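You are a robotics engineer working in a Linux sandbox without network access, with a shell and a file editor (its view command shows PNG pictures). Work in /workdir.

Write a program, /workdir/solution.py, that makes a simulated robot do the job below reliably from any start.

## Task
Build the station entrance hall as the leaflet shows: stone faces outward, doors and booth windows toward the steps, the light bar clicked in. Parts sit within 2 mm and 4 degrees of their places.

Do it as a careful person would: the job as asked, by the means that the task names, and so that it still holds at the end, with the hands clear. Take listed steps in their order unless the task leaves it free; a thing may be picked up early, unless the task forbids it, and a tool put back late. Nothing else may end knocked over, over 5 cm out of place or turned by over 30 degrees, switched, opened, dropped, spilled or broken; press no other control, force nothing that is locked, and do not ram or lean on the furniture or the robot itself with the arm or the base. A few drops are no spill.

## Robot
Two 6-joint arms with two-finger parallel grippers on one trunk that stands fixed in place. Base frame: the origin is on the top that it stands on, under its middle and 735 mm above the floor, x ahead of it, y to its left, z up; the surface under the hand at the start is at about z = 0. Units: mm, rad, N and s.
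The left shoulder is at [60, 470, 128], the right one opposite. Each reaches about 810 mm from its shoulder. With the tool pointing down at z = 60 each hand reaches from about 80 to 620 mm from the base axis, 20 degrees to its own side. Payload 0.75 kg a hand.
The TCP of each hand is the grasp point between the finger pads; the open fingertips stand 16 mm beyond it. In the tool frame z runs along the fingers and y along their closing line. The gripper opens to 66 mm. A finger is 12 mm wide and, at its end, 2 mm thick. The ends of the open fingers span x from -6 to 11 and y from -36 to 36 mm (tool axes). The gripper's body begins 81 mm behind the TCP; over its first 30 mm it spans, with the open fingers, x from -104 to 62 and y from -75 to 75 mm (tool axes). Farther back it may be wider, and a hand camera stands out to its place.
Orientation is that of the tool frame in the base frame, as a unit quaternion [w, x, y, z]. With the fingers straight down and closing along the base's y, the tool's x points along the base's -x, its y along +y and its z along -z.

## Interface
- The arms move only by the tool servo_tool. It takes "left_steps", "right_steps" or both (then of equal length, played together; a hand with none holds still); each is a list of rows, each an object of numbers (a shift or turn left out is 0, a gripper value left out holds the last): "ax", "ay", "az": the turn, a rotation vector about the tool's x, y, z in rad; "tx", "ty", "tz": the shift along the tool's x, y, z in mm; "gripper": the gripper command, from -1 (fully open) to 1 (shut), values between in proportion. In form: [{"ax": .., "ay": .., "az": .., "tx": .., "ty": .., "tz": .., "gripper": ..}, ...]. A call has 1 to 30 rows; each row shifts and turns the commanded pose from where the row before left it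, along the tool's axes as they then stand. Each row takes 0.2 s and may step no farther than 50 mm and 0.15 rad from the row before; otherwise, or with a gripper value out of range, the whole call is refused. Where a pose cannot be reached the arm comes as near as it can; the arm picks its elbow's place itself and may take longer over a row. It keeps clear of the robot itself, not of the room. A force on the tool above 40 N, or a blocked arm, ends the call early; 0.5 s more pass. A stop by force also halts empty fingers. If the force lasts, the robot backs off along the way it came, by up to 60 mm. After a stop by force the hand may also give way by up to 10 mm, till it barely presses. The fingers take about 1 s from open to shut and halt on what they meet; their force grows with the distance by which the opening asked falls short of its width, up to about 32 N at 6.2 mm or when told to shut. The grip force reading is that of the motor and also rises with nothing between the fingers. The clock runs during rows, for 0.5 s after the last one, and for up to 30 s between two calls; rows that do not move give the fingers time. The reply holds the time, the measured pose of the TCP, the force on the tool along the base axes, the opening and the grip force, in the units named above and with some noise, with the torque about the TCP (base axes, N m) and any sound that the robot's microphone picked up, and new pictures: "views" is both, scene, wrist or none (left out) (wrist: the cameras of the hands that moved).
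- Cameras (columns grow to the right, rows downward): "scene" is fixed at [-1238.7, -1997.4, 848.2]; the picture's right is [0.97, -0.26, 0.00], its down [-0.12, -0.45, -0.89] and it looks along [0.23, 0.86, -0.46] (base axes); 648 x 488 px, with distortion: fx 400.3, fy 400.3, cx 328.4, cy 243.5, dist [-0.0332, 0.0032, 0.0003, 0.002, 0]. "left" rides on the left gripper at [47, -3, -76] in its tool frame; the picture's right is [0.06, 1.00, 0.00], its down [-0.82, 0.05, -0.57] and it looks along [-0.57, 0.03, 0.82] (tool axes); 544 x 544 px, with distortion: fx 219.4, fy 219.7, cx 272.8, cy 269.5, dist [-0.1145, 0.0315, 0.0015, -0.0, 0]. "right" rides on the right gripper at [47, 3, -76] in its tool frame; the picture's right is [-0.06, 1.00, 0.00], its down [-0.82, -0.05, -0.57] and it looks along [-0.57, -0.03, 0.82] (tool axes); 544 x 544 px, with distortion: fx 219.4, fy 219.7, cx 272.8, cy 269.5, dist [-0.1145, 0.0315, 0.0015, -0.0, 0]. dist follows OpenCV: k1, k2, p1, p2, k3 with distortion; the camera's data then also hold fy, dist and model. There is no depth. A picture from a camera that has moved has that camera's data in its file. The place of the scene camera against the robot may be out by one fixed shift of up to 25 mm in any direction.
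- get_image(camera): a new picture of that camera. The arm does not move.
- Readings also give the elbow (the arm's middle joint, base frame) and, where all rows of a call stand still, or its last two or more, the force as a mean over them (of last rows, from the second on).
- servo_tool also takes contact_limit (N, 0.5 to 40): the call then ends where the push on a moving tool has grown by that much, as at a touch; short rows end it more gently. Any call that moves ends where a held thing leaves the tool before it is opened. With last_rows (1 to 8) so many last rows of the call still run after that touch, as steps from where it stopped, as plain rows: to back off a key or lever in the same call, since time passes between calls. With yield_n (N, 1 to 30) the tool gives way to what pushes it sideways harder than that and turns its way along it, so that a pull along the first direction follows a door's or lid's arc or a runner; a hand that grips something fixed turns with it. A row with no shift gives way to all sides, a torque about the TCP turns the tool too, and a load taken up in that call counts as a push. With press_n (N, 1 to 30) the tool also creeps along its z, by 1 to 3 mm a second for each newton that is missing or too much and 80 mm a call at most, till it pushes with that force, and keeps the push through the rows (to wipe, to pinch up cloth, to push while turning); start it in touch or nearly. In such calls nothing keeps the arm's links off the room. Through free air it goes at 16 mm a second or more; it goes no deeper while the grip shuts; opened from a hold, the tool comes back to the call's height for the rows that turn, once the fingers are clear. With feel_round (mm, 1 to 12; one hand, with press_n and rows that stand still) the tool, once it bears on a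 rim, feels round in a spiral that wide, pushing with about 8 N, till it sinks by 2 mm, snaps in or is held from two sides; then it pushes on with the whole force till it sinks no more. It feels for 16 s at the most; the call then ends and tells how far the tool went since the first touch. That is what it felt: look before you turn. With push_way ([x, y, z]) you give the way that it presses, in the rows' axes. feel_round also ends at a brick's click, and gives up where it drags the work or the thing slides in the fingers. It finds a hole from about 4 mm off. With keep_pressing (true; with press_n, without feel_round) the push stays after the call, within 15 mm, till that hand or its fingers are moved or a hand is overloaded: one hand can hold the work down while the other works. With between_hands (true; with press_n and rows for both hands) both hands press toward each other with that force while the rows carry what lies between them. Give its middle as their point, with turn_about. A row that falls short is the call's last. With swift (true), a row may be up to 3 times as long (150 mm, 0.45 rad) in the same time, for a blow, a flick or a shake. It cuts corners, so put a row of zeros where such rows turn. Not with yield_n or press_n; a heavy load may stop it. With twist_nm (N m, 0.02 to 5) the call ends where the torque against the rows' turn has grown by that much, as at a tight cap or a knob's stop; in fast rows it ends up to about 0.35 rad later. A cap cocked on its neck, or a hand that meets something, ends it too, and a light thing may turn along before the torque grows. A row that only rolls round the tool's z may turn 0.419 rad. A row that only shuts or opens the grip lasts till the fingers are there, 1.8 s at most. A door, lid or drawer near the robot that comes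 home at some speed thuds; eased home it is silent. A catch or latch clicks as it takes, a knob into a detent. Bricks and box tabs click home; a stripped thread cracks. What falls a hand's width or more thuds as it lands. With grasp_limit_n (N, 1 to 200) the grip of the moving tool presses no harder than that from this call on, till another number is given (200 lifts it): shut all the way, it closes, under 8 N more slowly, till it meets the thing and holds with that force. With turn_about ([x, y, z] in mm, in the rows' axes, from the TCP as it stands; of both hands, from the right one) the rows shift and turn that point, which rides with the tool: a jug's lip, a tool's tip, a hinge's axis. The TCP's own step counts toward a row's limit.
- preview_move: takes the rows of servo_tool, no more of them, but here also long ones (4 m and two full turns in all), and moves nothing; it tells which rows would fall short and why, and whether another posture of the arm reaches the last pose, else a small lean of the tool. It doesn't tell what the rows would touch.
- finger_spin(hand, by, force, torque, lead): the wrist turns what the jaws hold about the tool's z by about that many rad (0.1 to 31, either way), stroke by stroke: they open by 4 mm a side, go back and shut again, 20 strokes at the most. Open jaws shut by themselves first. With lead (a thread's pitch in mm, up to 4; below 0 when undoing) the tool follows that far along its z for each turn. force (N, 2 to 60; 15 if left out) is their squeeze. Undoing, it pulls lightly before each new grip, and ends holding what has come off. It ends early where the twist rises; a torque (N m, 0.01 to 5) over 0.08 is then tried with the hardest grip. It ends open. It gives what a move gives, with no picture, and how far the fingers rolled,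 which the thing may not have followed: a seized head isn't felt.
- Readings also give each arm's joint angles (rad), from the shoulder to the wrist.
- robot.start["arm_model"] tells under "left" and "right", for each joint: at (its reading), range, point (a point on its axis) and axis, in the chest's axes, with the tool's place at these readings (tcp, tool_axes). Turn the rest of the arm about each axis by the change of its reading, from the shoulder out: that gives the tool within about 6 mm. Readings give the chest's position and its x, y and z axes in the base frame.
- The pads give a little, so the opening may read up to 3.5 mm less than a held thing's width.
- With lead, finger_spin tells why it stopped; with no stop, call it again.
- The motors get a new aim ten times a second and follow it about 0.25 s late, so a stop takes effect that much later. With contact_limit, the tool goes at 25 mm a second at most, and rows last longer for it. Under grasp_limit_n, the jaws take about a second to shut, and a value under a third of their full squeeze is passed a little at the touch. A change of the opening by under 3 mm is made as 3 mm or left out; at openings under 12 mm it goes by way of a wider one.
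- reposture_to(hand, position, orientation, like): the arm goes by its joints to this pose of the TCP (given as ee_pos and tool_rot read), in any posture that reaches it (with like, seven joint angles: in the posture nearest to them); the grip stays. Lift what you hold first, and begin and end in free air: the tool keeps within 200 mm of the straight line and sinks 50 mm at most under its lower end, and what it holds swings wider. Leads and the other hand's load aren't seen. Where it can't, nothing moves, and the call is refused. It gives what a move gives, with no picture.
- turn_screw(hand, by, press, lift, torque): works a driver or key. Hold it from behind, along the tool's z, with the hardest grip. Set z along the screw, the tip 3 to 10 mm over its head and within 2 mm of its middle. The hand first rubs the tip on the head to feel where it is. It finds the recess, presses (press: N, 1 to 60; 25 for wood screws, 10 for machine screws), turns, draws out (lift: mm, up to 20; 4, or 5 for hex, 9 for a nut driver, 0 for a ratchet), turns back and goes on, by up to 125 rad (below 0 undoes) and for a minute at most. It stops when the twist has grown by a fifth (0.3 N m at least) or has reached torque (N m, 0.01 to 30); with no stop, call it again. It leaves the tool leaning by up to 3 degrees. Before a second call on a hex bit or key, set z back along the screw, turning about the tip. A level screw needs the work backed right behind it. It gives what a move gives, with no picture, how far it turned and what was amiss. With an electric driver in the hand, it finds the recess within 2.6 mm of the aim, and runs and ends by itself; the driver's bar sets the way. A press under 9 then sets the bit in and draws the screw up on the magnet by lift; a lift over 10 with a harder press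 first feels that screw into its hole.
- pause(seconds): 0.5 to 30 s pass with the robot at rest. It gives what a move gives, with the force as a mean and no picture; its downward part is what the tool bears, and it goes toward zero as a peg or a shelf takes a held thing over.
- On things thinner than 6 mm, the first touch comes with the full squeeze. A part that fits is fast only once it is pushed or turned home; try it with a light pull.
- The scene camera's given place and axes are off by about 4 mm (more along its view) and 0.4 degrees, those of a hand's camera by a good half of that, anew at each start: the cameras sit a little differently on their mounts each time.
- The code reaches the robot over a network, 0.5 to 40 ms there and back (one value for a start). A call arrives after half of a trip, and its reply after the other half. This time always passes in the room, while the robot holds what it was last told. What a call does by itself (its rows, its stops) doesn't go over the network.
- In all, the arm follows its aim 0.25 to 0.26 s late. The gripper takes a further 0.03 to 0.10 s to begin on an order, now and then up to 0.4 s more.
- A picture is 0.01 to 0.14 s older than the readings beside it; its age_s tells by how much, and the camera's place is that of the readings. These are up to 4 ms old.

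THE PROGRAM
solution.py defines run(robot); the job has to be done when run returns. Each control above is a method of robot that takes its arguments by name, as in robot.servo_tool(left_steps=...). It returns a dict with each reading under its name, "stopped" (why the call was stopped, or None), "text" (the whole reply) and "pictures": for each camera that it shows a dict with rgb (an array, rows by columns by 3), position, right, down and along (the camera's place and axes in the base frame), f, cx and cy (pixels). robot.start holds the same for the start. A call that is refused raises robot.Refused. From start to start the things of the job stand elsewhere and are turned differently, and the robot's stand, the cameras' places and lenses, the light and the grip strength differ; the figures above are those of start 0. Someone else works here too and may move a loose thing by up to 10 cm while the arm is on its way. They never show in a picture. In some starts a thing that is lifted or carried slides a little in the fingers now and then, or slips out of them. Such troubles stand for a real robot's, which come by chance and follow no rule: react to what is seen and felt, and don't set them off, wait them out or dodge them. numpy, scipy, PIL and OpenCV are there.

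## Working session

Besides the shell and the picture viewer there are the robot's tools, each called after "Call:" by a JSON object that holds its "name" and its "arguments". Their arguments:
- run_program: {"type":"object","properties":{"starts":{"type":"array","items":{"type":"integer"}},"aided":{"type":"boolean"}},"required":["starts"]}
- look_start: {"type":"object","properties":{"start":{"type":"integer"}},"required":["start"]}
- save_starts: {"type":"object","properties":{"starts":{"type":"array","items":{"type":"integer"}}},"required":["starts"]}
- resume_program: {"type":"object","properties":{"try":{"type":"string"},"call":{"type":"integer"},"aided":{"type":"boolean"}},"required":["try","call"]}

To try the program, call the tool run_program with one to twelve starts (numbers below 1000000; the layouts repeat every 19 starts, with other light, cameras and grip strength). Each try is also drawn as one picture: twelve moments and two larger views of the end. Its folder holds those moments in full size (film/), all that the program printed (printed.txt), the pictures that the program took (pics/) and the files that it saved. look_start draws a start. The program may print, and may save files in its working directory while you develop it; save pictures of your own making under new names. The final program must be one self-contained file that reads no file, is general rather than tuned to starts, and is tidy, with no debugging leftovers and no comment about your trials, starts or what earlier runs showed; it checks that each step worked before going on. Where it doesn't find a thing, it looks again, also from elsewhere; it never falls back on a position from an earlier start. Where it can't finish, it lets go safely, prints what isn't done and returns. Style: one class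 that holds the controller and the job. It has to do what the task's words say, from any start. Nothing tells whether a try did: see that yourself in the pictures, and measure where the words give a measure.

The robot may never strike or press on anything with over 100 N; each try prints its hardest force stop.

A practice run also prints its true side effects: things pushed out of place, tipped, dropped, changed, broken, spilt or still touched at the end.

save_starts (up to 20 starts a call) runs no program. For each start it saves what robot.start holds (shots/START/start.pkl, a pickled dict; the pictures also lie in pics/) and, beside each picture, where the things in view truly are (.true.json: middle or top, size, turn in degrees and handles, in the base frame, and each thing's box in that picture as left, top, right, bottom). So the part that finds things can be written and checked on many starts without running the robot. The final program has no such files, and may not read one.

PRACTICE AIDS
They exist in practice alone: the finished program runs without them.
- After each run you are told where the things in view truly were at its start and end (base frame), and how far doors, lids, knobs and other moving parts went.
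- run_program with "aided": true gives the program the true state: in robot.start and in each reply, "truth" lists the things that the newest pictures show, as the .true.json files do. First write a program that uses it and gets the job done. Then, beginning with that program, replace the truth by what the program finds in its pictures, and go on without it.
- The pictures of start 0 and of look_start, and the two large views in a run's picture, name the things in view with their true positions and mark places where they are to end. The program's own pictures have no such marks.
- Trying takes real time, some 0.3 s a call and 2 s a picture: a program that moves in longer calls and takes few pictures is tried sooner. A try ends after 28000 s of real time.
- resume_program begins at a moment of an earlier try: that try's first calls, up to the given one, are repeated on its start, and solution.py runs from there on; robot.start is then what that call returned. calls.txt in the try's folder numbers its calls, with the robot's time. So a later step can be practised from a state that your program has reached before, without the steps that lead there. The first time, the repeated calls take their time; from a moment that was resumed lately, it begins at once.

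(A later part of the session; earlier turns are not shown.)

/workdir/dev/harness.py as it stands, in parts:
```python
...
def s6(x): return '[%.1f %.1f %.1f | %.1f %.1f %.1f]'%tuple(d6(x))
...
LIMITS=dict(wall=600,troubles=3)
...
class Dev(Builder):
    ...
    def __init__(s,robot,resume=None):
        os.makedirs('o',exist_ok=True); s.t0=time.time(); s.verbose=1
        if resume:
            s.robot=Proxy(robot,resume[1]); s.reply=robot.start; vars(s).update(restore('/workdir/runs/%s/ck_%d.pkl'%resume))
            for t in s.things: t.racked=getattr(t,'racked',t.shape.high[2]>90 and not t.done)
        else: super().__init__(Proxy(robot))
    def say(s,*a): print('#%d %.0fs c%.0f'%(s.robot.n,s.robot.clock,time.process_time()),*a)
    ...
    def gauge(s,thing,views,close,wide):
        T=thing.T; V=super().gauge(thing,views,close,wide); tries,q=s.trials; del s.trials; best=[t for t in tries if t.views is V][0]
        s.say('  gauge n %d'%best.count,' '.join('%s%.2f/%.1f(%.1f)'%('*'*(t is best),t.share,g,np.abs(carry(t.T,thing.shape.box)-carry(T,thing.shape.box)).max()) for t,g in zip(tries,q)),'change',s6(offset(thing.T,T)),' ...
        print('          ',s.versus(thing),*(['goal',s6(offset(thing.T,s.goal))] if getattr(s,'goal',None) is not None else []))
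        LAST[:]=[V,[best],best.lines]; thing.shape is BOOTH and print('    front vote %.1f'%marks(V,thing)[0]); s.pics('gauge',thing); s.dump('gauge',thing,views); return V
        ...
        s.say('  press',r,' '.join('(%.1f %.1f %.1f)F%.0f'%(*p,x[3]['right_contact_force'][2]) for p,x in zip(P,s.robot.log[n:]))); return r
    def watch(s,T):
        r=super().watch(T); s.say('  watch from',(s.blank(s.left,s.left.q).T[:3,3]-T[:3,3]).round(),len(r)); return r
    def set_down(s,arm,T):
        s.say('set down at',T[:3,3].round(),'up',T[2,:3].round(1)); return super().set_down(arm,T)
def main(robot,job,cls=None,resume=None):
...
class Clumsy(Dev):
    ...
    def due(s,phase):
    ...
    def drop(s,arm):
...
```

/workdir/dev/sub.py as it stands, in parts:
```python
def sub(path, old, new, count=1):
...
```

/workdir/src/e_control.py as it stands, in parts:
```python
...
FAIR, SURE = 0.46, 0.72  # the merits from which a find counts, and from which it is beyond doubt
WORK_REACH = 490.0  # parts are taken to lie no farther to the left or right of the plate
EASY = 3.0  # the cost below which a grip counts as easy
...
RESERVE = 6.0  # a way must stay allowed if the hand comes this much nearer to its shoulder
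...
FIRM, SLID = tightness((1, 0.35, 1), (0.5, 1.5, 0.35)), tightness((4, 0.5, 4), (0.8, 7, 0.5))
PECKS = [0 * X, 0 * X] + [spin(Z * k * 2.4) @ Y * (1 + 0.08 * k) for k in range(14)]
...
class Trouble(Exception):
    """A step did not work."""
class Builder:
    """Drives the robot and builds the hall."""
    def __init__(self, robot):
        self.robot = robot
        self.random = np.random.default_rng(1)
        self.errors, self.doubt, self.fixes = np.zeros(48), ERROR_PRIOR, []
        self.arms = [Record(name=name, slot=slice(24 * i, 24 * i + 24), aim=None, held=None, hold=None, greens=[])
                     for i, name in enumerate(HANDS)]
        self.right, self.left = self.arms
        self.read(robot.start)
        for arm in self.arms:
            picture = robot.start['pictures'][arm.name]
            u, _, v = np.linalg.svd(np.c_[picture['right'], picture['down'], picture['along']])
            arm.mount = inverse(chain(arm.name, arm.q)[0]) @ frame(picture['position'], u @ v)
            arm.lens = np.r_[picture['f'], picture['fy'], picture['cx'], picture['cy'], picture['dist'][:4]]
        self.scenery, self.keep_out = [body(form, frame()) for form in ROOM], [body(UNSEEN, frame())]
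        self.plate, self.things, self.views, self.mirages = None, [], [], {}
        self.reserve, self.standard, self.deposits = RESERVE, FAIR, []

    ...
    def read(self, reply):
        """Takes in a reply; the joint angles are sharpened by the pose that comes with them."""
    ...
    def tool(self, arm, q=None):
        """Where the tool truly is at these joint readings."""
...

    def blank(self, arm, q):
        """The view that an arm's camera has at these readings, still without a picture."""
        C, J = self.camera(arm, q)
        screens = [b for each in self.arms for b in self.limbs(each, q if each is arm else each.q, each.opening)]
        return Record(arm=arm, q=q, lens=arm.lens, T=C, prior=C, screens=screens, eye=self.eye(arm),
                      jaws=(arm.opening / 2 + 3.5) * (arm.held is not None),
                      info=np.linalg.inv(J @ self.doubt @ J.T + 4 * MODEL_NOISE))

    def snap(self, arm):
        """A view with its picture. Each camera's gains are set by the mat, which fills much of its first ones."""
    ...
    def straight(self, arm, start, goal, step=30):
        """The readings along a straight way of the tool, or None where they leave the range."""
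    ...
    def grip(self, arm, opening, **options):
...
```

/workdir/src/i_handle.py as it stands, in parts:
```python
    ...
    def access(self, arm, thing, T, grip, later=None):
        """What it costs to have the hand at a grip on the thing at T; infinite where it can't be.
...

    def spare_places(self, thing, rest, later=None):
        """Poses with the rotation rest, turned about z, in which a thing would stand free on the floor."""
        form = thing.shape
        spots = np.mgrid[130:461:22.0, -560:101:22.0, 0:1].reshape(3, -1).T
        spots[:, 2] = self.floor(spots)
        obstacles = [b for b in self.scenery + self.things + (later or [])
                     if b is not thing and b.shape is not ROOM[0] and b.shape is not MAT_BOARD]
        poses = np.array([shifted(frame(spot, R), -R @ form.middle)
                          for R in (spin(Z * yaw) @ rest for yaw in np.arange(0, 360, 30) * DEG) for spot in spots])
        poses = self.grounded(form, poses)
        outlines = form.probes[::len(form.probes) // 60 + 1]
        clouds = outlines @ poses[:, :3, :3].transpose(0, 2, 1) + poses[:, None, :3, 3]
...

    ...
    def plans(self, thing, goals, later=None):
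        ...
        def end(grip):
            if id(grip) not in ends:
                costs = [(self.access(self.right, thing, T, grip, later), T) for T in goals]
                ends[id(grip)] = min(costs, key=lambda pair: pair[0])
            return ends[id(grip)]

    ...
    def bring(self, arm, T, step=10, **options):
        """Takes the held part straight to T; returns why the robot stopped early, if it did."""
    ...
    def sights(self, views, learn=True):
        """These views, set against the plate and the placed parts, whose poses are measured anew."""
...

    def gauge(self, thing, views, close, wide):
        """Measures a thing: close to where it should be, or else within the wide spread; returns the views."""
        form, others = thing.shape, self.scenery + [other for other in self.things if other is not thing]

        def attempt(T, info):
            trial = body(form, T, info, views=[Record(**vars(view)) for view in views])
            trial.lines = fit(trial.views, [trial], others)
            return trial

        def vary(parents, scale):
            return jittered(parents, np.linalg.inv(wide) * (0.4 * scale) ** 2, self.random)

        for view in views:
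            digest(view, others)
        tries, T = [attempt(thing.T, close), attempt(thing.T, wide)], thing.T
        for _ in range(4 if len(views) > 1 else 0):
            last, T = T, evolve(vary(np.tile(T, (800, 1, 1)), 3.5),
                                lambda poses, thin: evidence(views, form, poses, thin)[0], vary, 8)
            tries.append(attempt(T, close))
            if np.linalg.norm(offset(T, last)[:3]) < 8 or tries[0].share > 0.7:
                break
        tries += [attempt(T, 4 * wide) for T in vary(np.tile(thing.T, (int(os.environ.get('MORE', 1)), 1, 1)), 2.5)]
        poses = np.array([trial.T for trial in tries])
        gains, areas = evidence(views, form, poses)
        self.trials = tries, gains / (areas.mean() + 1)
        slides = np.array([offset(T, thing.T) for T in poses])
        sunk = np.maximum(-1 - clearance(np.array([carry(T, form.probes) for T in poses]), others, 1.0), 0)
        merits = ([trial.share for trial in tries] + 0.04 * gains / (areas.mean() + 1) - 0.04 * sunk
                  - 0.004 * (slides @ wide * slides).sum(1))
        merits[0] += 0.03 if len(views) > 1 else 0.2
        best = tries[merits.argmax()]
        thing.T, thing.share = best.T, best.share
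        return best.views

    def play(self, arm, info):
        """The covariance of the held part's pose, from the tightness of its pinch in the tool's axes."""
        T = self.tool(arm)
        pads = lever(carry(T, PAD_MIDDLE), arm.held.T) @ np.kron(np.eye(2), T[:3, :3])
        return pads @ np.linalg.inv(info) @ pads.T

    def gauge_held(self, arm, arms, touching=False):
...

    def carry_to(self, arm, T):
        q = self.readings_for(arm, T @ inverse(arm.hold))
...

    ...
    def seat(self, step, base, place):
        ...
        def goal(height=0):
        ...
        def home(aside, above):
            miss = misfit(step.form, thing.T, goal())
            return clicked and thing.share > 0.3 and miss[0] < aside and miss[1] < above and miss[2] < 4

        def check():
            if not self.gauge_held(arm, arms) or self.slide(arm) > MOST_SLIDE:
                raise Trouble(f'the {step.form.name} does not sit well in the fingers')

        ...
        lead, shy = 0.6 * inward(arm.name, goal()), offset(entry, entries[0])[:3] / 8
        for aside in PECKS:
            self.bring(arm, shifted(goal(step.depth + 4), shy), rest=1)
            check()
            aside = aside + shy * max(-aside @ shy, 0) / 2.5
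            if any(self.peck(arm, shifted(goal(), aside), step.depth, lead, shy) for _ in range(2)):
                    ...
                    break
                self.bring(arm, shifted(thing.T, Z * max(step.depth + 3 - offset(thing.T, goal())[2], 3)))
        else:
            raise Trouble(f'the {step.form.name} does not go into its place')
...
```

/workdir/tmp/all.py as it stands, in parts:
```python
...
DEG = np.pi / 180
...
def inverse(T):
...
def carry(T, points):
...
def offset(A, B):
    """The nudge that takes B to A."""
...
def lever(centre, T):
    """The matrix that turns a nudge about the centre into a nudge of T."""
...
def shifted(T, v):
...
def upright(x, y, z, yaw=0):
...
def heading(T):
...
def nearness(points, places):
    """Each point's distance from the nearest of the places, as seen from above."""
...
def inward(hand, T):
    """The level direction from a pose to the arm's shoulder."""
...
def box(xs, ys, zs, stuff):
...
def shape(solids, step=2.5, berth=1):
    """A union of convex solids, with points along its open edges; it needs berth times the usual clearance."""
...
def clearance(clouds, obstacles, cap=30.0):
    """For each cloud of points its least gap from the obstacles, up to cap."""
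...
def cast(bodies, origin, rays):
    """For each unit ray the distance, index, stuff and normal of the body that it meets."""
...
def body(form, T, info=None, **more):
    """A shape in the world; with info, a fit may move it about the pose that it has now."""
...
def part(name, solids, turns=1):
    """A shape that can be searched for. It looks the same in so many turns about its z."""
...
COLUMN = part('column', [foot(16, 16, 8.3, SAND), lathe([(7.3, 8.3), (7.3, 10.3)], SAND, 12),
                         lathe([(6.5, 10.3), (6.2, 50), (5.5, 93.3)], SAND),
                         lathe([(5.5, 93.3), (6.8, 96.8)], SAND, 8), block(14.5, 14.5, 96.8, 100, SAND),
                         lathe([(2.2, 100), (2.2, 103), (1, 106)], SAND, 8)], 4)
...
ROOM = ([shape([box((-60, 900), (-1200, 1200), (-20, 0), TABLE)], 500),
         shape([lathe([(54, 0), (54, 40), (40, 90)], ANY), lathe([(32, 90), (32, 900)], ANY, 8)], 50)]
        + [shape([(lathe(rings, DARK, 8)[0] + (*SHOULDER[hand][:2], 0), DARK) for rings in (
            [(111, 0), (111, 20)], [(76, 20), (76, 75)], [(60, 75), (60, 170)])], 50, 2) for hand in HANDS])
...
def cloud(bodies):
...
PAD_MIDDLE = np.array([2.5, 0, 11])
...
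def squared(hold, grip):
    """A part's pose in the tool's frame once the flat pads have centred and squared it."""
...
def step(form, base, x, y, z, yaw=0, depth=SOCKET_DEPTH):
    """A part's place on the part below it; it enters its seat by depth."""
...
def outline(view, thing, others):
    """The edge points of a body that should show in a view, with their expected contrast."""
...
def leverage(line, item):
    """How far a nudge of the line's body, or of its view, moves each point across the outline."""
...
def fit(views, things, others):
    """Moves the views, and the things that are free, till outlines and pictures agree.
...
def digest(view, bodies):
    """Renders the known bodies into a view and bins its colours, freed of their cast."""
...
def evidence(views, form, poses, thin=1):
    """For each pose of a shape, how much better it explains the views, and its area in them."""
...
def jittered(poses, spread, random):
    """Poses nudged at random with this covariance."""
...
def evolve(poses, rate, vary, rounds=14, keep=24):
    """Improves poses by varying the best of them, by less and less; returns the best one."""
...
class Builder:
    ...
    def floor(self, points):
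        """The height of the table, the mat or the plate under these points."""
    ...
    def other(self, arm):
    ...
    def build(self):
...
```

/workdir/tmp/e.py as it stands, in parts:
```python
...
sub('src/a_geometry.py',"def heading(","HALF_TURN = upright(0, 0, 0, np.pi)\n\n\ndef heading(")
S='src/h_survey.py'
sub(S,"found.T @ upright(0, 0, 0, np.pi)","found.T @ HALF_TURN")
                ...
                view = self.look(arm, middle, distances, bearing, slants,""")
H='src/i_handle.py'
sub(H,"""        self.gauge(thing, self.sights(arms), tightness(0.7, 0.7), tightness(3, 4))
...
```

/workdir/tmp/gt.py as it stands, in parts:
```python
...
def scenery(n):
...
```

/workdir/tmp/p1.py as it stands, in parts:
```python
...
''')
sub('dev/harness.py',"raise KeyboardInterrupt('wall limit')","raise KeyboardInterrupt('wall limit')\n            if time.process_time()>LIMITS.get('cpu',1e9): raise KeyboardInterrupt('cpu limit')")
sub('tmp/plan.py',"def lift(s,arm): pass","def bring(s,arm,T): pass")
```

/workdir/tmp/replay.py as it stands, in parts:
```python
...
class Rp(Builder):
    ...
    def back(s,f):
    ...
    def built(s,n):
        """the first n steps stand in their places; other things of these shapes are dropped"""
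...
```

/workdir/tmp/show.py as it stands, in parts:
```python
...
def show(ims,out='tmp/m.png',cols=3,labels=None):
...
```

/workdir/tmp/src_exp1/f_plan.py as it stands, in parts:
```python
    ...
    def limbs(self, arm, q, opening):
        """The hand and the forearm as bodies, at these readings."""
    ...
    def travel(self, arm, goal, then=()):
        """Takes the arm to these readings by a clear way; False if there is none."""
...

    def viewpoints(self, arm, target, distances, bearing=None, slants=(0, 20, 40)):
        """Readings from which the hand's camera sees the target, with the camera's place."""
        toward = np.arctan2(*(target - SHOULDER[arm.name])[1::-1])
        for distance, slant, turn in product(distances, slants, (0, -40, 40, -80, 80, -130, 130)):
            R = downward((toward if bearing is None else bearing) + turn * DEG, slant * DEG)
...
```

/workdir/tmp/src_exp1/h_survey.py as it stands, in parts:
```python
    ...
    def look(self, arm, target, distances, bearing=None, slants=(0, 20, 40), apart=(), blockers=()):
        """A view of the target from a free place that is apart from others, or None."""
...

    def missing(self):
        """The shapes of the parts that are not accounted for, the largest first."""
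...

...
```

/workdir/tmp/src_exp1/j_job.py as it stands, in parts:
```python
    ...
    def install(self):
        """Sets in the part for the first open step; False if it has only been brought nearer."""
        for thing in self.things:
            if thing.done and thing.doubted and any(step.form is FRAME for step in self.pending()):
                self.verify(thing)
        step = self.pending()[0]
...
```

```bash
cd /workdir && python - <<'E'
import sys; sys.path.insert(0,'dev')
from sub import sub
p='src/e_control.py'
sub(p,'''    def blank(self, arm, q):
        """The view that an arm's camera has at these readings, still without a picture."""
        C, J = self.camera(arm, q)
        screens = [b for each in self.arms for b in self.limbs(each, q if each is arm else each.q, each.opening)]
''','''    def blank(self, arm, q, beside=None):
        """The view that an arm's camera has at these readings, and the other arm at those, still without a picture."""
        (C, J), other = self.camera(arm, q), self.other(arm)
        screens = self.limbs(arm, q, arm.opening) + self.limbs(other, other.q if beside is None else beside, other.opening)
''')
p='src/f_plan.py'
sub(p,"def viewpoints(self, arm, target, distances, bearing=None, slants=(0, 20, 40)):","def viewpoints(self, arm, target, distances, bearing, slants, turns=(0, -40, 40, -80, 80, -130, 130)):")
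sub(p,"product(distances, slants, (0, -40, 40, -80, 80, -130, 130)):","product(distances, slants, turns):")
p='src/i_handle.py'
s=open(p).read()
a=s.index("    def gauge(self, thing"); b=s.index("    def carry_to(")
new='''    def gauge(self, thing, views, close, wide):
        """Measures a thing: close to where it should be, or else within the wide spread; returns the views."""
        form, others = thing.shape, self.scenery + [other for other in self.things if other is not thing]

        def attempt(T, info):
            trial = body(form, T, info, views=[Record(**vars(view)) for view in views])
            trial.lines = fit(trial.views, [trial], others)
            return trial

        def vary(parents, scale):
            return jittered(parents, np.linalg.inv(wide) * (0.4 * scale) ** 2, self.random)

        for view in views:
            digest(view, others)
        tries, T = [attempt(thing.T, close), attempt(thing.T, wide)], thing.T
        for _ in range(4 if len(views) > 1 else 0):
            last, T = T, evolve(vary(np.tile(T, (800, 1, 1)), 3.5),
                                lambda poses, thin: evidence(views, form, poses, thin)[0], vary, 8)
            tries.append(attempt(T, close))
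            if np.linalg.norm(offset(T, last)[:3]) < 8 or tries[0].share > 0.65:
                break
        if len(views) > 2:
            tries += [attempt(T, 4 * wide) for T in vary(np.tile(thing.T, (12, 1, 1)), 2.5)]
        poses = np.array([trial.T for trial in tries])
        gains, areas = evidence(views, form, poses)
        self.trials = tries, gains / (areas.mean() + 1)
        slides = np.array([offset(T, thing.T) for T in poses])
        sunk = np.maximum(-1 - clearance(np.array([carry(T, form.probes) for T in poses]), others, 1.0), 0)
        merits = ([trial.share for trial in tries] + 0.08 * gains / (areas.mean() + 1) - 0.04 * sunk
                  - 0.004 * np.minimum((slides @ wide * slides).sum(1), 15))
        merits[0] += 0.03 if len(views) > 1 else 0.2
        best = tries[merits.argmax()]
        thing.T, thing.share = best.T, best.share
        return best.views

    def play(self, arm, info):
        """The covariance of the held part's pose, from the tightness of its pinch in the tool's axes."""
        T = self.tool(arm)
        pads = lever(carry(T, PAD_MIDDLE), arm.held.T) @ np.kron(np.eye(2), T[:3, :3])
        return pads @ np.linalg.inv(info) @ pads.T

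    def gauge_held(self, arm, arms, touching=False, twice=False):
        """Measures how a part lies between the pads, where it can slide and pivot; False if it doesn't show.

        Where the result is in doubt, or if asked to, the left camera looks a second time from elsewhere.
        """
        thing, earlier = arm.held, []
        while True:
            views = self.sights([self.snap(each) for each in arms], not touching) + earlier
            if len(arms) > 1 and max(view.share for view in views) < 0.35:
                raise Trouble('the plate is no longer where it was')
            thing.T = views[0].T @ inverse(self.eye(arm)) @ squared(self.eye(arm) @ arm.seen, arm.grip)
            camera, corners = lever(views[0].T[:3, 3], thing.T), carry(thing.T, thing.shape.box)
            camera = camera @ np.linalg.inv(views[0].info) @ camera.T
            eye = self.gauge(thing, views, *(np.linalg.inv(self.play(arm, info) + camera) for info in (FIRM, SLID)))[0].T
            doubt = twice or thing.share < 0.42 or np.abs(carry(thing.T, thing.shape.box) - corners).max() > 3
            if len(views) != 2 or not doubt or self.watch(self.tool(arm) @ arm.hold, views[1:]) is not self.arms:
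                break
            earlier = views[1:]
        if thing.share > FAINT:
            arm.hold, arm.seen = inverse(self.tool(arm)) @ thing.T, inverse(eye) @ thing.T
        thing.T = self.tool(arm) @ arm.hold
        return thing.share > FAINT

    def watch(self, T, earlier=()):
        """Brings the left camera to where it tells most about the part in the right hand, once that is at T.

        It keeps away from where earlier views were taken. Returns the arms whose cameras see the part.
        """
        thing, spots = self.right.held, []
        others = self.scenery + [other for other in self.things if other is not thing]
        low = (self.straight(self.right, self.tool(self.right), T @ inverse(self.right.hold)) or [self.right.q])[-1]

        def insight(view):
            line = outline(view, body(thing.shape, T), others)
            J = leverage(line, line.thing)
            return J.T * line.span @ J

        known = np.linalg.inv(self.play(self.right, SLID)) + sum(map(insight, [self.blank(self.right, low), *earlier]))
        weights = np.r_[1, 1, 0.3, 0, 0, thing.shape.high[0] ** 2]
        for q, place in self.viewpoints(self.left, carry(T, thing.shape.middle * (1, 1, 0.5)),
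                                        (240, 280, 340, 420), None, (35, 50, 65), range(-80, 81, 20)):
            view = self.blank(self.left, q, low)
            room = min(self.room(self.left, [q])[0], clearance(cloud(view.screens[:4])[None], view.screens[4:])[0])
            if room > 28 and nearness(place, [each.T[:3, 3] for each in earlier]) > 90:
                spots.append((np.diag(np.linalg.inv(known + insight(view))) @ weights, q))
        for _, q in sorted(spots, key=lambda spot: spot[0])[:6]:
            if self.travel(self.left, q):
                return self.arms
        return [self.right]

'''
open(p,'w').write(s[:a]+new+s[b:])
sub(p,'''            return clicked and thing.share > 0.3 and miss[0]''','''            return clicked and thing.share > FAINT and miss[0]''')
sub(p,'''        def check():
            if not self.gauge_held(arm, arms) or''','''        def check(twice=False):
            if not self.gauge_held(arm, arms, twice=twice) or''')
sub(p,'''        for aside in PECKS:
            self.bring(arm, shifted(goal(step.depth + 4), shy), rest=1)
            check()
''','''        for count, aside in enumerate(PECKS):
            self.bring(arm, shifted(goal(step.depth + 4), shy), rest=1)
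            check(count % 3 == 2)
''')
sub(p,'''                self.bring(arm, shifted(thing.T, Z * max(step.depth + 3 - offset(thing.T, goal())[2], 3)))
''','''                self.bring(arm, shifted(thing.T, Z * (step.depth + 4)))
                check()
''')
sub(p,'''                costs = [(self.access(self.right, thing, T, grip, later), T) for T in goals]
''','''                costs = [(self.access(self.right, thing, T, grip, later), T) for T in goals]
                costs = [(cost + (cost < np.inf and self.obscurity(thing, T, grip, later)), T) for cost, T in costs]
''')
sub(p,'''    def spare_places(self''','''    def obscurity(self, thing, T, grip, later):
        """What it costs that the cameras see badly where the foot of a part is, which the right hand holds at T.

        Other parts may hide the foot from that hand's camera, and the left one may look the way that it swings.
        """
        G = T @ inverse(grip.hold)
        eye = carry(G, self.eye(self.right)[:3, 3])
        ways = carry(T, thing.shape.box[::2]) + Z * 9 - eye
        lengths = np.linalg.norm(ways, axis=1)
        hidden = cast([other for other in later or self.things if other is not thing], eye, ways / lengths[:, None])[0]
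        swing = abs(np.cross(G[:3, 1], inward('left', T))[2]) * thing.shape.high[2] / 200
        return 0.8 * np.mean(hidden < lengths) + swing

    def spare_places(self''')
sub('src/e_control.py',"WORK_REACH = 490.0","FAINT = 0.24  # the share of a held part's outline that has to be found\nWORK_REACH = 490.0")
E
cat > tmp/q3.py <<'E'
from plan import *
class Q(P):
    def grasp(s,arm,thing,grip): s.g=grip; return super().grasp(arm,thing,grip)
    def seat(s,step,base,place):
        G=place@inverse(s.g.hold); e=carry(G,s.eye(s.right)[:3,3])-place[:3,3]
        s.out+='\n   %-13s close %s cam %s z %s cost %.1f acc %.2f obs %.2f'%(step.form.name,'xy'[np.abs(G[:2,1]).argmax()],e.round(),G[:3,2].round(1),s.g.cost,s.access(s.right,s.cur,place,s.g),Builder.obscurity(s,s.cur,place,s.g,None)); super().seat(step,base,place)
for n in map(int,sys.argv[1:]):
  outs=[]
  for old in (1,0):
    b=Q(n); b.out=''; t0=time.time(); b.set_up=lambda:None; b.straighten=lambda x:None
    if old: b.obscurity=lambda *a:0
    b.build(); outs.append(b.out.split('\n'))
  print(n)
  for x,y in zip(*outs): print(x[:95].ljust(95),'|',y[17:95] if x!=y else '')
E
bash tmp/r.sh q3 0 13
```

```text
0
 turre(470 -152 +z)r0>(152 -230 +z)                                                             | 
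   bench         close y cam [-44.   3.  98.] z [ 0.  0. -1.] cost 0.0 acc 0.87 obs 0.03        | close y cam [44. -3. 98.] z [ 0.  0. -1.] cost 0.0 acc 0.87 obs 0.03
   bench         close y cam [-44.   3.  98.] z [ 0.  0. -1.] cost 0.0 acc 0.89 obs 0.04        | 
   booth         close y cam [ 58.  -3. 106.] z [-0.2 -0.  -1. ] cost 0.1 acc 1.49 obs 0.08     | 
   window wall   close x cam [ -3. -12. 178.] z [ 0.  -0.3 -0.9] cost 0.4 acc 0.87 obs 0.45     | 
   side wall     close y cam [ 29.  -3. 175.] z [ 0.2  0.  -1. ] cost 0.1 acc 1.11 obs 0.63     | close y cam [-58.   3. 159.] z [ 0.2  0.  -1. ] cost 0.1 acc 1.14 obs 0.23
   side wall     close y cam [ 70.  -3. 148.] z [-0.3 -0.  -0.9] cost 0.4 acc 3.02 obs 0.99     | close y cam [-12.   3. 178.] z [-0.3 -0.  -0.9] cost 0.4 acc 3.34 obs 0.19
   door wall     close x cam [  3.  29. 175.] z [-0.   0.2 -1. ] cost 0.1 acc 0.90 obs 0.46     | 
   column        close y cam [ 28.  -3. 178.] z [ 0.2  0.  -1. ] cost 0.1 acc 1.05 obs 0.16     | 
   column        close x cam [  3.  44. 171.] z [ 0.  0. -1.] cost 0.0 acc 1.71 obs 0.50        | 
   column        close x cam [  3.  44. 171.] z [ 0.  0. -1.] cost 0.0 acc 1.71 obs 0.50        | 
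   column        close x cam [  3.  44. 171.] z [ 0.  0. -1.] cost 0.0 acc 1.71 obs 0.50        | 
   column        close x cam [  3.  28. 178.] z [-0.   0.2 -1. ] cost 0.1 acc 2.11 obs 0.49     | close x cam [ -3. -28. 178.] z [ 0.  -0.2 -1. ] cost 0.1 acc 2.11 obs 0.49
   column        close x cam [ -3.   5. 182.] z [ 0.  -0.5 -0.9] cost 0.8 acc 2.89 obs 0.49     | 
   ceiling frame close x cam [-17. -44.  97.] z [ 0.  0. -1.] cost 0.0 acc 1.27 obs 0.10 light( | 
   light bar     close x cam [ 3. 44. 93.] z [ 0.  0. -1.] cost 0.0 acc 2.02 obs 0.04           | close x cam [ -3. -44.  93.] z [ 0.  0. -1.] cost 0.0 acc 2.02 obs 0.04
   roof          close y cam [-44.   3. 123.] z [ 0.  0. -1.] cost 0.0 acc 0.87 obs 0.09        | close y cam [ 44.  -3. 123.] z [ 0.  0. -1.] cost 0.0 acc 0.87 obs 0.09
   turret        close y cam [ 44.  -3. 115.] z [ 0.  0. -1.] cost 0.0 acc 1.00 obs 0.09        | close y cam [-44.   3. 115.] z [ 0.  0. -1.] cost 0.0 acc 1.00 obs 0.09
   dome          close x cam [  8. -43.  95.] z [ 0.  0. -1.] cost 0.0 acc 2.38 obs 0.15        | close y cam [-43.  -8.  95.] z [ 0.  0. -1.] cost 0.0 acc 2.38 obs 0.02
13
 light(459 -221 +z)r0>(130 -76 +z)                                                              | 
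   bench         close y cam [-43.   3.  98.] z [ 0.  0. -1.] cost 0.0 acc 0.87 obs 0.03        | close y cam [43. -3. 98.] z [ 0.  0. -1.] cost 0.0 acc 0.87 obs 0.03
   bench         close y cam [-43.   3.  98.] z [ 0.  0. -1.] cost 0.0 acc 0.89 obs 0.03        | 
   booth         close x cam [ -3. -43. 115.] z [ 0.  0. -1.] cost 0.5 acc 1.01 obs 0.17        | close y cam [ 57.  -3. 106.] z [-0.2 -0.  -1. ] cost 0.1 acc 1.49 obs 0.07
   window wall   close x cam [  3.  43. 168.] z [ 0.  0. -1.] cost 0.0 acc 0.87 obs 0.46        | 
   side wall     close y cam [ 28.  -3. 175.] z [ 0.2  0.  -1. ] cost 0.1 acc 1.11 obs 0.60     | close y cam [-57.   3. 159.] z [ 0.2  0.  -1. ] cost 0.1 acc 1.14 obs 0.20
   side wall     close y cam [ 28.  -3. 175.] z [ 0.2  0.  -1. ] cost 0.1 acc 1.11 obs 0.57     | close y cam [-57.   3. 159.] z [ 0.2  0.  -1. ] cost 0.1 acc 1.14 obs 0.17
   door wall     close x cam [  3.  43. 168.] z [ 0.  0. -1.] cost 0.0 acc 0.89 obs 0.47        | 
   column        close y cam [ 28.  -3. 178.] z [ 0.2  0.  -1. ] cost 0.1 acc 1.05 obs 0.15     | 
   column        close x cam [  3.  43. 171.] z [ 0.  0. -1.] cost 0.0 acc 1.71 obs 0.51        | 
   column        close x cam [  3.  43. 171.] z [ 0.  0. -1.] cost 0.0 acc 1.71 obs 0.51        | 
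   column        close x cam [  3.  43. 171.] z [ 0.  0. -1.] cost 0.0 acc 1.71 obs 0.50        | 
   column        close x cam [  3.  43. 171.] z [ 0.  0. -1.] cost 0.0 acc 1.71 obs 0.50        | 
   column        close x cam [  3.  43. 171.] z [ 0.  0. -1.] cost 0.0 acc 2.89 obs 0.50        | 
   ceiling frame close x cam [-17. -43.  97.] z [ 0.  0. -1.] cost 0.0 acc 1.27 obs 0.10        | 
   light bar     close x cam [ 3. 43. 93.] z [ 0.  0. -1.] cost 0.0 acc 2.02 obs 0.04           | close x cam [ -3. -43.  93.] z [ 0.  0. -1.] cost 0.0 acc 2.02 obs 0.04
   roof          close y cam [ 43.  -3. 123.] z [ 0.  0. -1.] cost 0.0 acc 0.87 obs 0.08        | close y cam [-43.   3. 123.] z [ 0.  0. -1.] cost 0.0 acc 0.87 obs 0.08
   turret        close y cam [70. -3. 95.] z [-0.3 -0.  -0.9] cost 0.4 acc 1.03 obs 0.08        | close y cam [-70.   3.  95.] z [ 0.3  0.  -0.9] cost 0.4 acc 1.03 obs 0.08
   dome          close x cam [  5.  -5. 105.] z [-0.1  0.5 -0.9] cost 0.8 acc 3.04 obs 0.15     | close y cam [ -5.  -5. 105.] z [ 0.5  0.1 -0.9] cost 0.8 acc 3.04 obs 0.02
```

```bash
cd /workdir && python - <<'E'
import sys; sys.path.insert(0,'dev')
from sub import sub
p='src/i_handle.py'
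s=open(p).read()
a=s.index("    def obscurity("); b=s.index("    def spare_places(")
new='''    def obscurity(self, thing, T, grip, later):
        """How much of the foot of a tall part would be hidden from the camera of the right hand that holds it at T."""
        eye = carry(T @ inverse(grip.hold), self.eye(self.right)[:3, 3])
        ways = carry(T, thing.shape.box[::2] + Z * 9) - eye
        lengths = np.linalg.norm(ways, axis=1)
        bodies = [body(thing.shape, T)] + [other for other in later or self.things if other is not thing]
        return np.mean(cast(bodies, eye, ways / lengths[:, None])[0] < lengths - 1) * thing.shape.high[2] / 100

'''
open(p,'w').write(s[:a]+new+s[b:])
E
bash tmp/r.sh q3 0 13 4 9 | cut -c1-180 | grep -v "bench\|roof\|turret\|dome\|frame\|light bar"
```

```text
0
 turre(470 -152 +z)r0>(152 -230 +z)                                                             | 
   booth         close y cam [ 58.  -3. 106.] z [-0.2 -0.  -1. ] cost 0.1 acc 1.49 obs 0.18     | 
   window wall   close x cam [ -3. -12. 178.] z [ 0.  -0.3 -0.9] cost 0.4 acc 0.87 obs 1.00     | close x cam [  3.  70. 148.] z [ 0.  -0.3 -0.9] cost 0.4 acc 0.87 obs 0.75
   side wall     close y cam [ 29.  -3. 175.] z [ 0.2  0.  -1. ] cost 0.1 acc 1.11 obs 0.75     | close y cam [-58.   3. 159.] z [ 0.2  0.  -1. ] cost 0.1 acc 1.14 obs 0.25
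   side wall     close y cam [ 70.  -3. 148.] z [-0.3 -0.  -0.9] cost 0.4 acc 3.02 obs 1.00     | close y cam [-12.   3. 178.] z [-0.3 -0.  -0.9] cost 0.4 acc 3.34 obs 0.50
   door wall     close x cam [  3.  29. 175.] z [-0.   0.2 -1. ] cost 0.1 acc 0.90 obs 1.00     | close x cam [ -3. -70. 148.] z [-0.   0.3 -0.9] cost 0.4 acc 0.92 obs 0.75
   column        close y cam [ 28.  -3. 178.] z [ 0.2  0.  -1. ] cost 0.1 acc 1.05 obs 0.27     | close y cam [-58.   3. 162.] z [ 0.2  0.  -1. ] cost 0.1 acc 1.07 obs 0.00
   column        close x cam [  3.  44. 171.] z [ 0.  0. -1.] cost 0.0 acc 1.71 obs 0.27        | 
   column        close x cam [  3.  44. 171.] z [ 0.  0. -1.] cost 0.0 acc 1.71 obs 0.27        | 
   column        close x cam [  3.  44. 171.] z [ 0.  0. -1.] cost 0.0 acc 1.71 obs 0.27        | close x cam [  3.  58. 162.] z [ 0.  -0.2 -1. ] cost 0.1 acc 2.12 obs 0.00
   column        close x cam [  3.  28. 178.] z [-0.   0.2 -1. ] cost 0.1 acc 2.11 obs 0.27     | 
   column        close x cam [ -3.   5. 182.] z [ 0.  -0.5 -0.9] cost 0.8 acc 2.89 obs 1.06     | close x cam [  3.  81. 138.] z [ 0.  -0.5 -0.9] cost 0.8 acc 2.89 obs 0.00
13
 light(459 -221 +z)r0>(130 -76 +z)                                                              | 
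   booth         close x cam [ -3. -43. 115.] z [ 0.  0. -1.] cost 0.5 acc 1.01 obs 0.18        | 
   window wall   close x cam [  3.  43. 168.] z [ 0.  0. -1.] cost 0.0 acc 0.87 obs 0.75        | 
   side wall     close y cam [ 28.  -3. 175.] z [ 0.2  0.  -1. ] cost 0.1 acc 1.11 obs 0.75     | close y cam [-57.   3. 159.] z [ 0.2  0.  -1. ] cost 0.1 acc 1.14 obs 0.25
   side wall     close y cam [ 28.  -3. 175.] z [ 0.2  0.  -1. ] cost 0.1 acc 1.11 obs 0.75     | close y cam [-57.   3. 159.] z [ 0.2  0.  -1. ] cost 0.1 acc 1.14 obs 0.25
   door wall     close x cam [  3.  43. 168.] z [ 0.  0. -1.] cost 0.0 acc 0.89 obs 0.75        | 
   column        close y cam [ 28.  -3. 178.] z [ 0.2  0.  -1. ] cost 0.1 acc 1.05 obs 0.27     | close y cam [-57.   3. 162.] z [ 0.2  0.  -1. ] cost 0.1 acc 1.07 obs 0.00
   column        close x cam [  3.  43. 171.] z [ 0.  0. -1.] cost 0.0 acc 1.71 obs 0.27        | 
   column        close x cam [  3.  43. 171.] z [ 0.  0. -1.] cost 0.0 acc 1.71 obs 0.27        | 
   column        close x cam [  3.  43. 171.] z [ 0.  0. -1.] cost 0.0 acc 1.71 obs 0.27        | 
   column        close x cam [  3.  43. 171.] z [ 0.  0. -1.] cost 0.0 acc 1.71 obs 0.27        | 
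   column        close x cam [  3.  43. 171.] z [ 0.  0. -1.] cost 0.0 acc 2.89 obs 0.27        | close x cam [  3.  57. 162.] z [ 0.  -0.2 -1. ] cost 0.1 acc 2.89 obs 0.00
4
 light(458 -199 +z)r0>(130 -142 +z) turre(475 -81 +z)r0>(218 -230 +z)                           | 
   booth         close y cam [70. -3. 95.] z [-0.3 -0.  -0.9] cost 0.4 acc 1.39 obs 0.18        | 
   window wall   close x cam [ -3. -12. 178.] z [ 0.  -0.3 -0.9] cost 0.4 acc 0.87 obs 1.00     | close x cam [  3.  70. 148.] z [ 0.  -0.3 -0.9] cost 0.4 acc 0.87 obs 0.75
   side wall     close y cam [ 28.  -3. 175.] z [ 0.2  0.  -1. ] cost 0.1 acc 1.11 obs 0.75     | close y cam [-57.   3. 159.] z [ 0.2  0.  -1. ] cost 0.1 acc 1.14 obs 0.25
   side wall     close y cam [ 70.  -3. 148.] z [-0.3 -0.  -0.9] cost 0.4 acc 3.02 obs 1.00     | close y cam [-12.   3. 178.] z [-0.3 -0.  -0.9] cost 0.4 acc 3.34 obs 0.50
   door wall     close x cam [  3.  28. 175.] z [-0.   0.2 -1. ] cost 0.1 acc 0.90 obs 1.00     | close x cam [ -3. -70. 148.] z [-0.   0.3 -0.9] cost 0.4 acc 0.92 obs 0.75
   column        close y cam [ 28.  -3. 178.] z [ 0.2  0.  -1. ] cost 0.1 acc 1.05 obs 0.27     | close y cam [-58.   3. 162.] z [ 0.2  0.  -1. ] cost 0.1 acc 1.07 obs 0.00
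   column        close x cam [  3.  43. 171.] z [ 0.  0. -1.] cost 0.0 acc 1.71 obs 0.27        | 
   column        close x cam [  3.  43. 171.] z [ 0.  0. -1.] cost 0.0 acc 1.71 obs 0.27        | 
   column        close x cam [  3.  43. 171.] z [ 0.  0. -1.] cost 0.0 acc 1.71 obs 0.27        | close x cam [  3.  58. 162.] z [ 0.  -0.2 -1. ] cost 0.1 acc 2.12 obs 0.00
   column        close x cam [  3.  28. 178.] z [-0.   0.2 -1. ] cost 0.1 acc 2.11 obs 0.27     | 
   column        close x cam [ -3.   5. 182.] z [ 0.  -0.5 -0.9] cost 0.8 acc 2.89 obs 1.06     | close x cam [  3.  80. 138.] z [ 0.  -0.5 -0.9] cost 0.8 acc 2.89 obs 0.00
9
                                                                                                | 
   booth         close x cam [ 4. 94. 51.] z [ 0.  -0.8 -0.6] cost 2.8 acc 2.30 obs 0.18 booth( | 
   window wall   close x cam [ -4. -12. 178.] z [ 0.  -0.3 -0.9] cost 0.4 acc 0.87 obs 1.00     | close x cam [  4.  70. 148.] z [ 0.  -0.3 -0.9] cost 0.4 acc 0.87 obs 0.75
   side wall     close y cam [ 29.  -4. 175.] z [ 0.2  0.  -1. ] cost 0.1 acc 1.11 obs 0.75     | close y cam [-58.   4. 159.] z [ 0.2  0.  -1. ] cost 0.1 acc 1.14 obs 0.25
   side wall     close y cam [ 70.  -4. 148.] z [-0.3 -0.  -0.9] cost 0.4 acc 3.02 obs 1.00     | close y cam [-12.   4. 178.] z [-0.3 -0.  -0.9] cost 0.4 acc 3.34 obs 0.50
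   door wall     close x cam [  4.  29. 175.] z [-0.   0.2 -1. ] cost 0.1 acc 0.90 obs 0.75     | 
   column        close y cam [ 28.  -4. 178.] z [ 0.2  0.  -1. ] cost 0.1 acc 1.05 obs 0.27     | close y cam [-58.   4. 162.] z [ 0.2  0.  -1. ] cost 0.1 acc 1.07 obs 0.00
   column        close x cam [  4.  44. 171.] z [ 0.  0. -1.] cost 0.0 acc 1.71 obs 0.27        | 
   column        close x cam [  4.  44. 171.] z [ 0.  0. -1.] cost 0.0 acc 1.71 obs 0.27        | 
   column        close x cam [  4.  44. 171.] z [ 0.  0. -1.] cost 0.0 acc 1.71 obs 0.27        | close x cam [  4.  58. 162.] z [ 0.  -0.2 -1. ] cost 0.1 acc 2.12 obs 0.00
   column        close x cam [  4.  28. 178.] z [-0.   0.2 -1. ] cost 0.1 acc 2.11 obs 0.27     | 
   column        close x cam [ -4.   5. 182.] z [ 0.  -0.5 -0.9] cost 0.8 acc 2.89 obs 1.06     | close x cam [  4.  81. 138.] z [ 0.  -0.5 -0.9] cost 0.8 acc 2.89 obs 0.00
```

```bash
cd /workdir && python - <<'E'
import sys; sys.path.insert(0,'dev')
from sub import sub
p='src/i_handle.py'
sub(p,'''        """How much of the foot of a tall part would be hidden from the camera of the right hand that holds it at T."""
''','''        """How much of a part's foot would be hidden from the camera of the right hand that holds it at T."""
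''')
sub(p,"< lengths - 1) * thing.shape.high[2] / 100","< lengths - 1)")
sub(p,'''                costs = [(cost + (cost < np.inf and self.obscurity(thing, T, grip, later)), T) for cost, T in costs]
''','''                if thing.shape is COLUMN:
                    costs = [(cost + self.obscurity(thing, T, grip, later), T) for cost, T in costs]
''')
sub(p,'''                raise Trouble('the plate is no longer where it was')
''','''                self.adrift = True
                raise Trouble('the plate is no longer where it was')
''')
sub('src/e_control.py',"self.reserve, self.standard, self.deposits = RESERVE, FAIR, []","self.reserve, self.standard, self.deposits, self.adrift = RESERVE, FAIR, [], False")
sub('src/h_survey.py','''    def missing(self):''','''    def follow_board(self):
        """Finds the work board again after it has been pushed, and takes along all that stands on it."""
        centre, known = self.plate.T[:3, 3], [self.plate] + [thing for thing in self.things if thing.done]
        view = self.look(self.right, centre, (340, 380, 300), self.random.uniform(0, 2), (10, 25))
        if view is None:
            raise Trouble('the base plate is not in sight')
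        slack = lever(centre, view.prior) * (7, 7, 0, 0, 0, 2 * DEG)
        info, trials = np.linalg.inv(np.linalg.inv(view.info) + slack @ slack.T), []
        for x, y in product((0, -14, 14, -28, 28), repeat=2):
            T = shifted(view.prior, (x, y, 0))
            trials.append(Record(**dict(vars(view), T=T, prior=T, info=info)))
            fit(trials[-1:], known, self.scenery + self.things)
        best = max(trials, key=lambda trial: trial.share)
        if best.share < 0.5:
            raise Trouble('the base plate is not found again')
        T = view.prior @ inverse(best.T) @ self.plate.T
        shift = upright(*T[:2, 3], centre[2], heading(T)) @ inverse(self.plate.T)
        for thing in self.scenery[len(ROOM):] + [thing for thing in self.things if self.floor(thing.T[None, :3, 3])]:
            thing.T = shift @ thing.T
        for thing in known:
            thing.place = shift @ thing.place
        self.views, self.adrift = [], False

    def missing(self):''')
sub('src/j_job.py','''        """Sets in the part for the first open step; False if it has only been brought nearer."""
''','''        """Sets in the part for the first open step; False if it has only been brought nearer."""
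        if self.adrift:
            self.follow_board()
''')
sub('dev/harness.py','''    def watch(s,T):
        r=super().watch(T); s.say('  watch from',''','''    def watch(s,T,earlier=()):
        r=super().watch(T,earlier); s.say('  AGAIN from' if earlier else '  watch from',''')
sub('dev/harness.py','''    def watch(s,T):
        if s.due('hover'): s.drop(s.right)
        return super().watch(T)''','''    def watch(s,T,earlier=()):
        if s.due('hover'): s.drop(s.right)
        return super().watch(T,earlier)''')
sub('dev/harness.py',"            for t in s.things: t.racked=","            s.adrift=False\n            for t in s.things: t.racked=")
sub('dev/harness.py',"s.say('  gauge n %d'%best.count,","s.say('  gauge n %d(%s)'%(best.count,'+'.join('%d'%v.count for v in V)),")
E
cat > tmp/q4.py <<'E'
from replay import *
b=Rp('046_start112'); b.back('tmp/r112.pkl'); b.adrift=True; b.built(0)
I=[i for i in sorted(b.files) if i>400 and 'right' in b.files[i]]; T0=b.plate.T.copy(); P={id(x):x.T for x in b.scenery+b.things}
for i in [215]+I[::6][:12]:
    for x in b.scenery+b.things: x.T=P[id(x)]
    b.plate.place=T0
    b.look=lambda *a: b.view(i); t0=time.time()
    try: b.follow_board(); print(i,s6(offset(b.plate.T,T0)),'%.0fs'%(time.time()-t0))
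    except Trouble as e: print(i,e)
E
bash tmp/r.sh q4; tail -30 runs/046_start112/printed.txt; grep -n "plate" /dev/null
```

```text
215 [11.4 4.3 0.0 | 0.0 0.0 1.1] 5s
406 [11.7 4.3 0.0 | 0.0 0.0 1.1] 6s
454 [11.4 4.6 0.0 | 0.0 0.0 1.1] 6s
504 the base plate is not found again
540 [11.4 4.1 0.0 | 0.0 0.0 1.1] 6s
587 [11.7 4.5 0.0 | 0.0 0.0 1.1] 6s
634 [11.4 4.0 0.0 | 0.0 0.0 1.1] 6s
676 the base plate is not found again
718 [11.5 4.5 0.0 | 0.0 0.0 1.1] 6s
763 [11.6 4.4 0.0 | 0.0 0.0 1.1] 6s
814 the base plate is not found again
846 [10.8 3.8 0.0 | 0.0 0.0 1.1] 7s
890 [11.1 3.7 0.0 | 0.0 0.0 1.1] 7s
Setback: the bench does not go into its place.
Setback: the bench does not go into its place.
Setback: the bench does not go into its place.
Setback: the bench does not go into its place.
Setback: the bench does not go into its place.
Setback: the bench has not stayed in its place.
Setback: the bench does not go into its place.
Setback: the bench does not go into its place.
Setback: the bench does not go into its place.
Setback: the bench does not go into its place.
Setback: the bench does not go into its place.
Setback: the bench does not go into its place.
Not done: the bench is not in its place.
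Not done: the bench is not in its place.
Not done: the booth is not in its place.
Not done: the window wall is not in its place.
Not done: the side wall is not in its place.
Not done: the side wall is not in its place.
Not done: the door wall is not in its place.
Not done: the column is not in its place.
Not done: the column is not in its place.
Not done: the column is not in its place.
Not done: the column is not in its place.
Not done: the column is not in its place.
Not done: the column is not in its place.
Not done: the ceiling frame is not in its place.
Not done: the light bar is not in its place.
Not done: the roof is not in its place.
Not done: the turret is not in its place.
Not done: the dome is not in its place.
```

```bash
cd /workdir && cat > solution.py <<'E'
import sys; sys.path.insert(0,'/workdir/dev')
from harness import *
def job(b):
    LIMITS.update(wall=7000,troubles=12,total=10,cpu=1400); b.build()
def run(robot): main(robot,job)
E
cat tmp/sum.py tmp/t3.py
```

```text
"""sum.py RUN: one line per step"""
import sys,re,glob
for f in sorted(glob.glob('runs/%s*/log.txt'%sys.argv[1])):
    T=open(f).read(); parts=re.split(r'(?m)^(?=#\d+ \S+ \S+ === step)',T); print('==',f.split('/')[1],re.findall(r'(?m)^.*(?:END.*|set up.*)$',T))
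    out=[]
    for p in parts:
        m=re.match(r'#(\d+) \S+ \S+ === step (\d+) (.*)',p)
        if not m: continue
        pecks=len(re.findall(r'bring to [0-9.]+ ->.*\n(?=.*bring to (?:1\.[58]|2\.8|3\.[14]|8\.1|[7-9]\.\d|14\.3) )',p)); g=re.findall(r'gauge n \d+ .*?\*([0-9.]+)/\S+?\(([0-9.]+)\)',p)
        out.append('%s:%s#%s t%d g%d s%.2f m%.0f'%(m[2],m[3].split()[0][:4],m[1],p.count('taken'),len(g),min([float(a) for a,_ in g]+[1]),max([float(b) for _,b in g]+[0]))+' BAD'*('BAD' in p)
          +''.join('\n      !'+x[:130] for x in re.findall(r'(?m)(?:Trying again: |Setback: |Not done: |STOP/NOTE|REFUSED|^\w*(?:Error|Interrupt|Trouble))(.*)',p)))
    print(' | '.join(out))
import glob,re,numpy as np,os,collections,pickle
rows=[]
for d in sorted(glob.glob('runs/04[135]_start*')):
    Ls=open(d+'/log.txt').read().split('\n'); name=None; phase=None
    for i,l in enumerate(Ls):
        if ' take ' in l: name=re.search(r'take \w+ (.*) point',l)[1]; phase='set'
        if 'watch from' in l: phase='first'
        if ' press ' in l: phase='press'
        if 'VERIFY' in l: phase='verify'
        if 'gauge n' in l:
            H=re.findall(r'(\*?)([\d.]+)/(-?[\d.]+)\(([\d.]+)\)',l); win=[h[0] for h in H].index('*')
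            m=re.search(r'at \((.*?)\) yaw .* truth \[(.*?)\]',Ls[i+1])
            if m:
                e=np.array(m[1].split(),float)-np.array(m[2].split(),float)
                rows.append((d[5:],int(l.split()[0][1:]),name,phase,win,np.linalg.norm(e),e.round(1),' '.join('%s%s/%s(%s)'%h for h in H)))
            phase={'first':'hover','press':'after','after':'hover'}.get(phase,phase)
G=collections.defaultdict(list)
for r in rows: G[r[2],r[3]].append(r)
for k in sorted(G):
    e=np.array([r[5] for r in G[k]]); w=np.array([r[4] for r in G[k]])
    if k[1] not in('verify',): print('%-14s %-6s n %3d med %.1f >2: %2d >3: %2d  alt wins %2d (bad %d)'%(*k,len(e),np.median(e),(e>2).sum(),(e>3).sum(),(w>0).sum(),((w>0)&(e>2.5)).sum()))
for r in rows:
    if r[5]>3 and r[3]!='set' and r[2] in('column','bench'): print(*r[:4],r[6],r[7])
pickle.dump(rows,open('tmp/grows.pkl','wb'))
```

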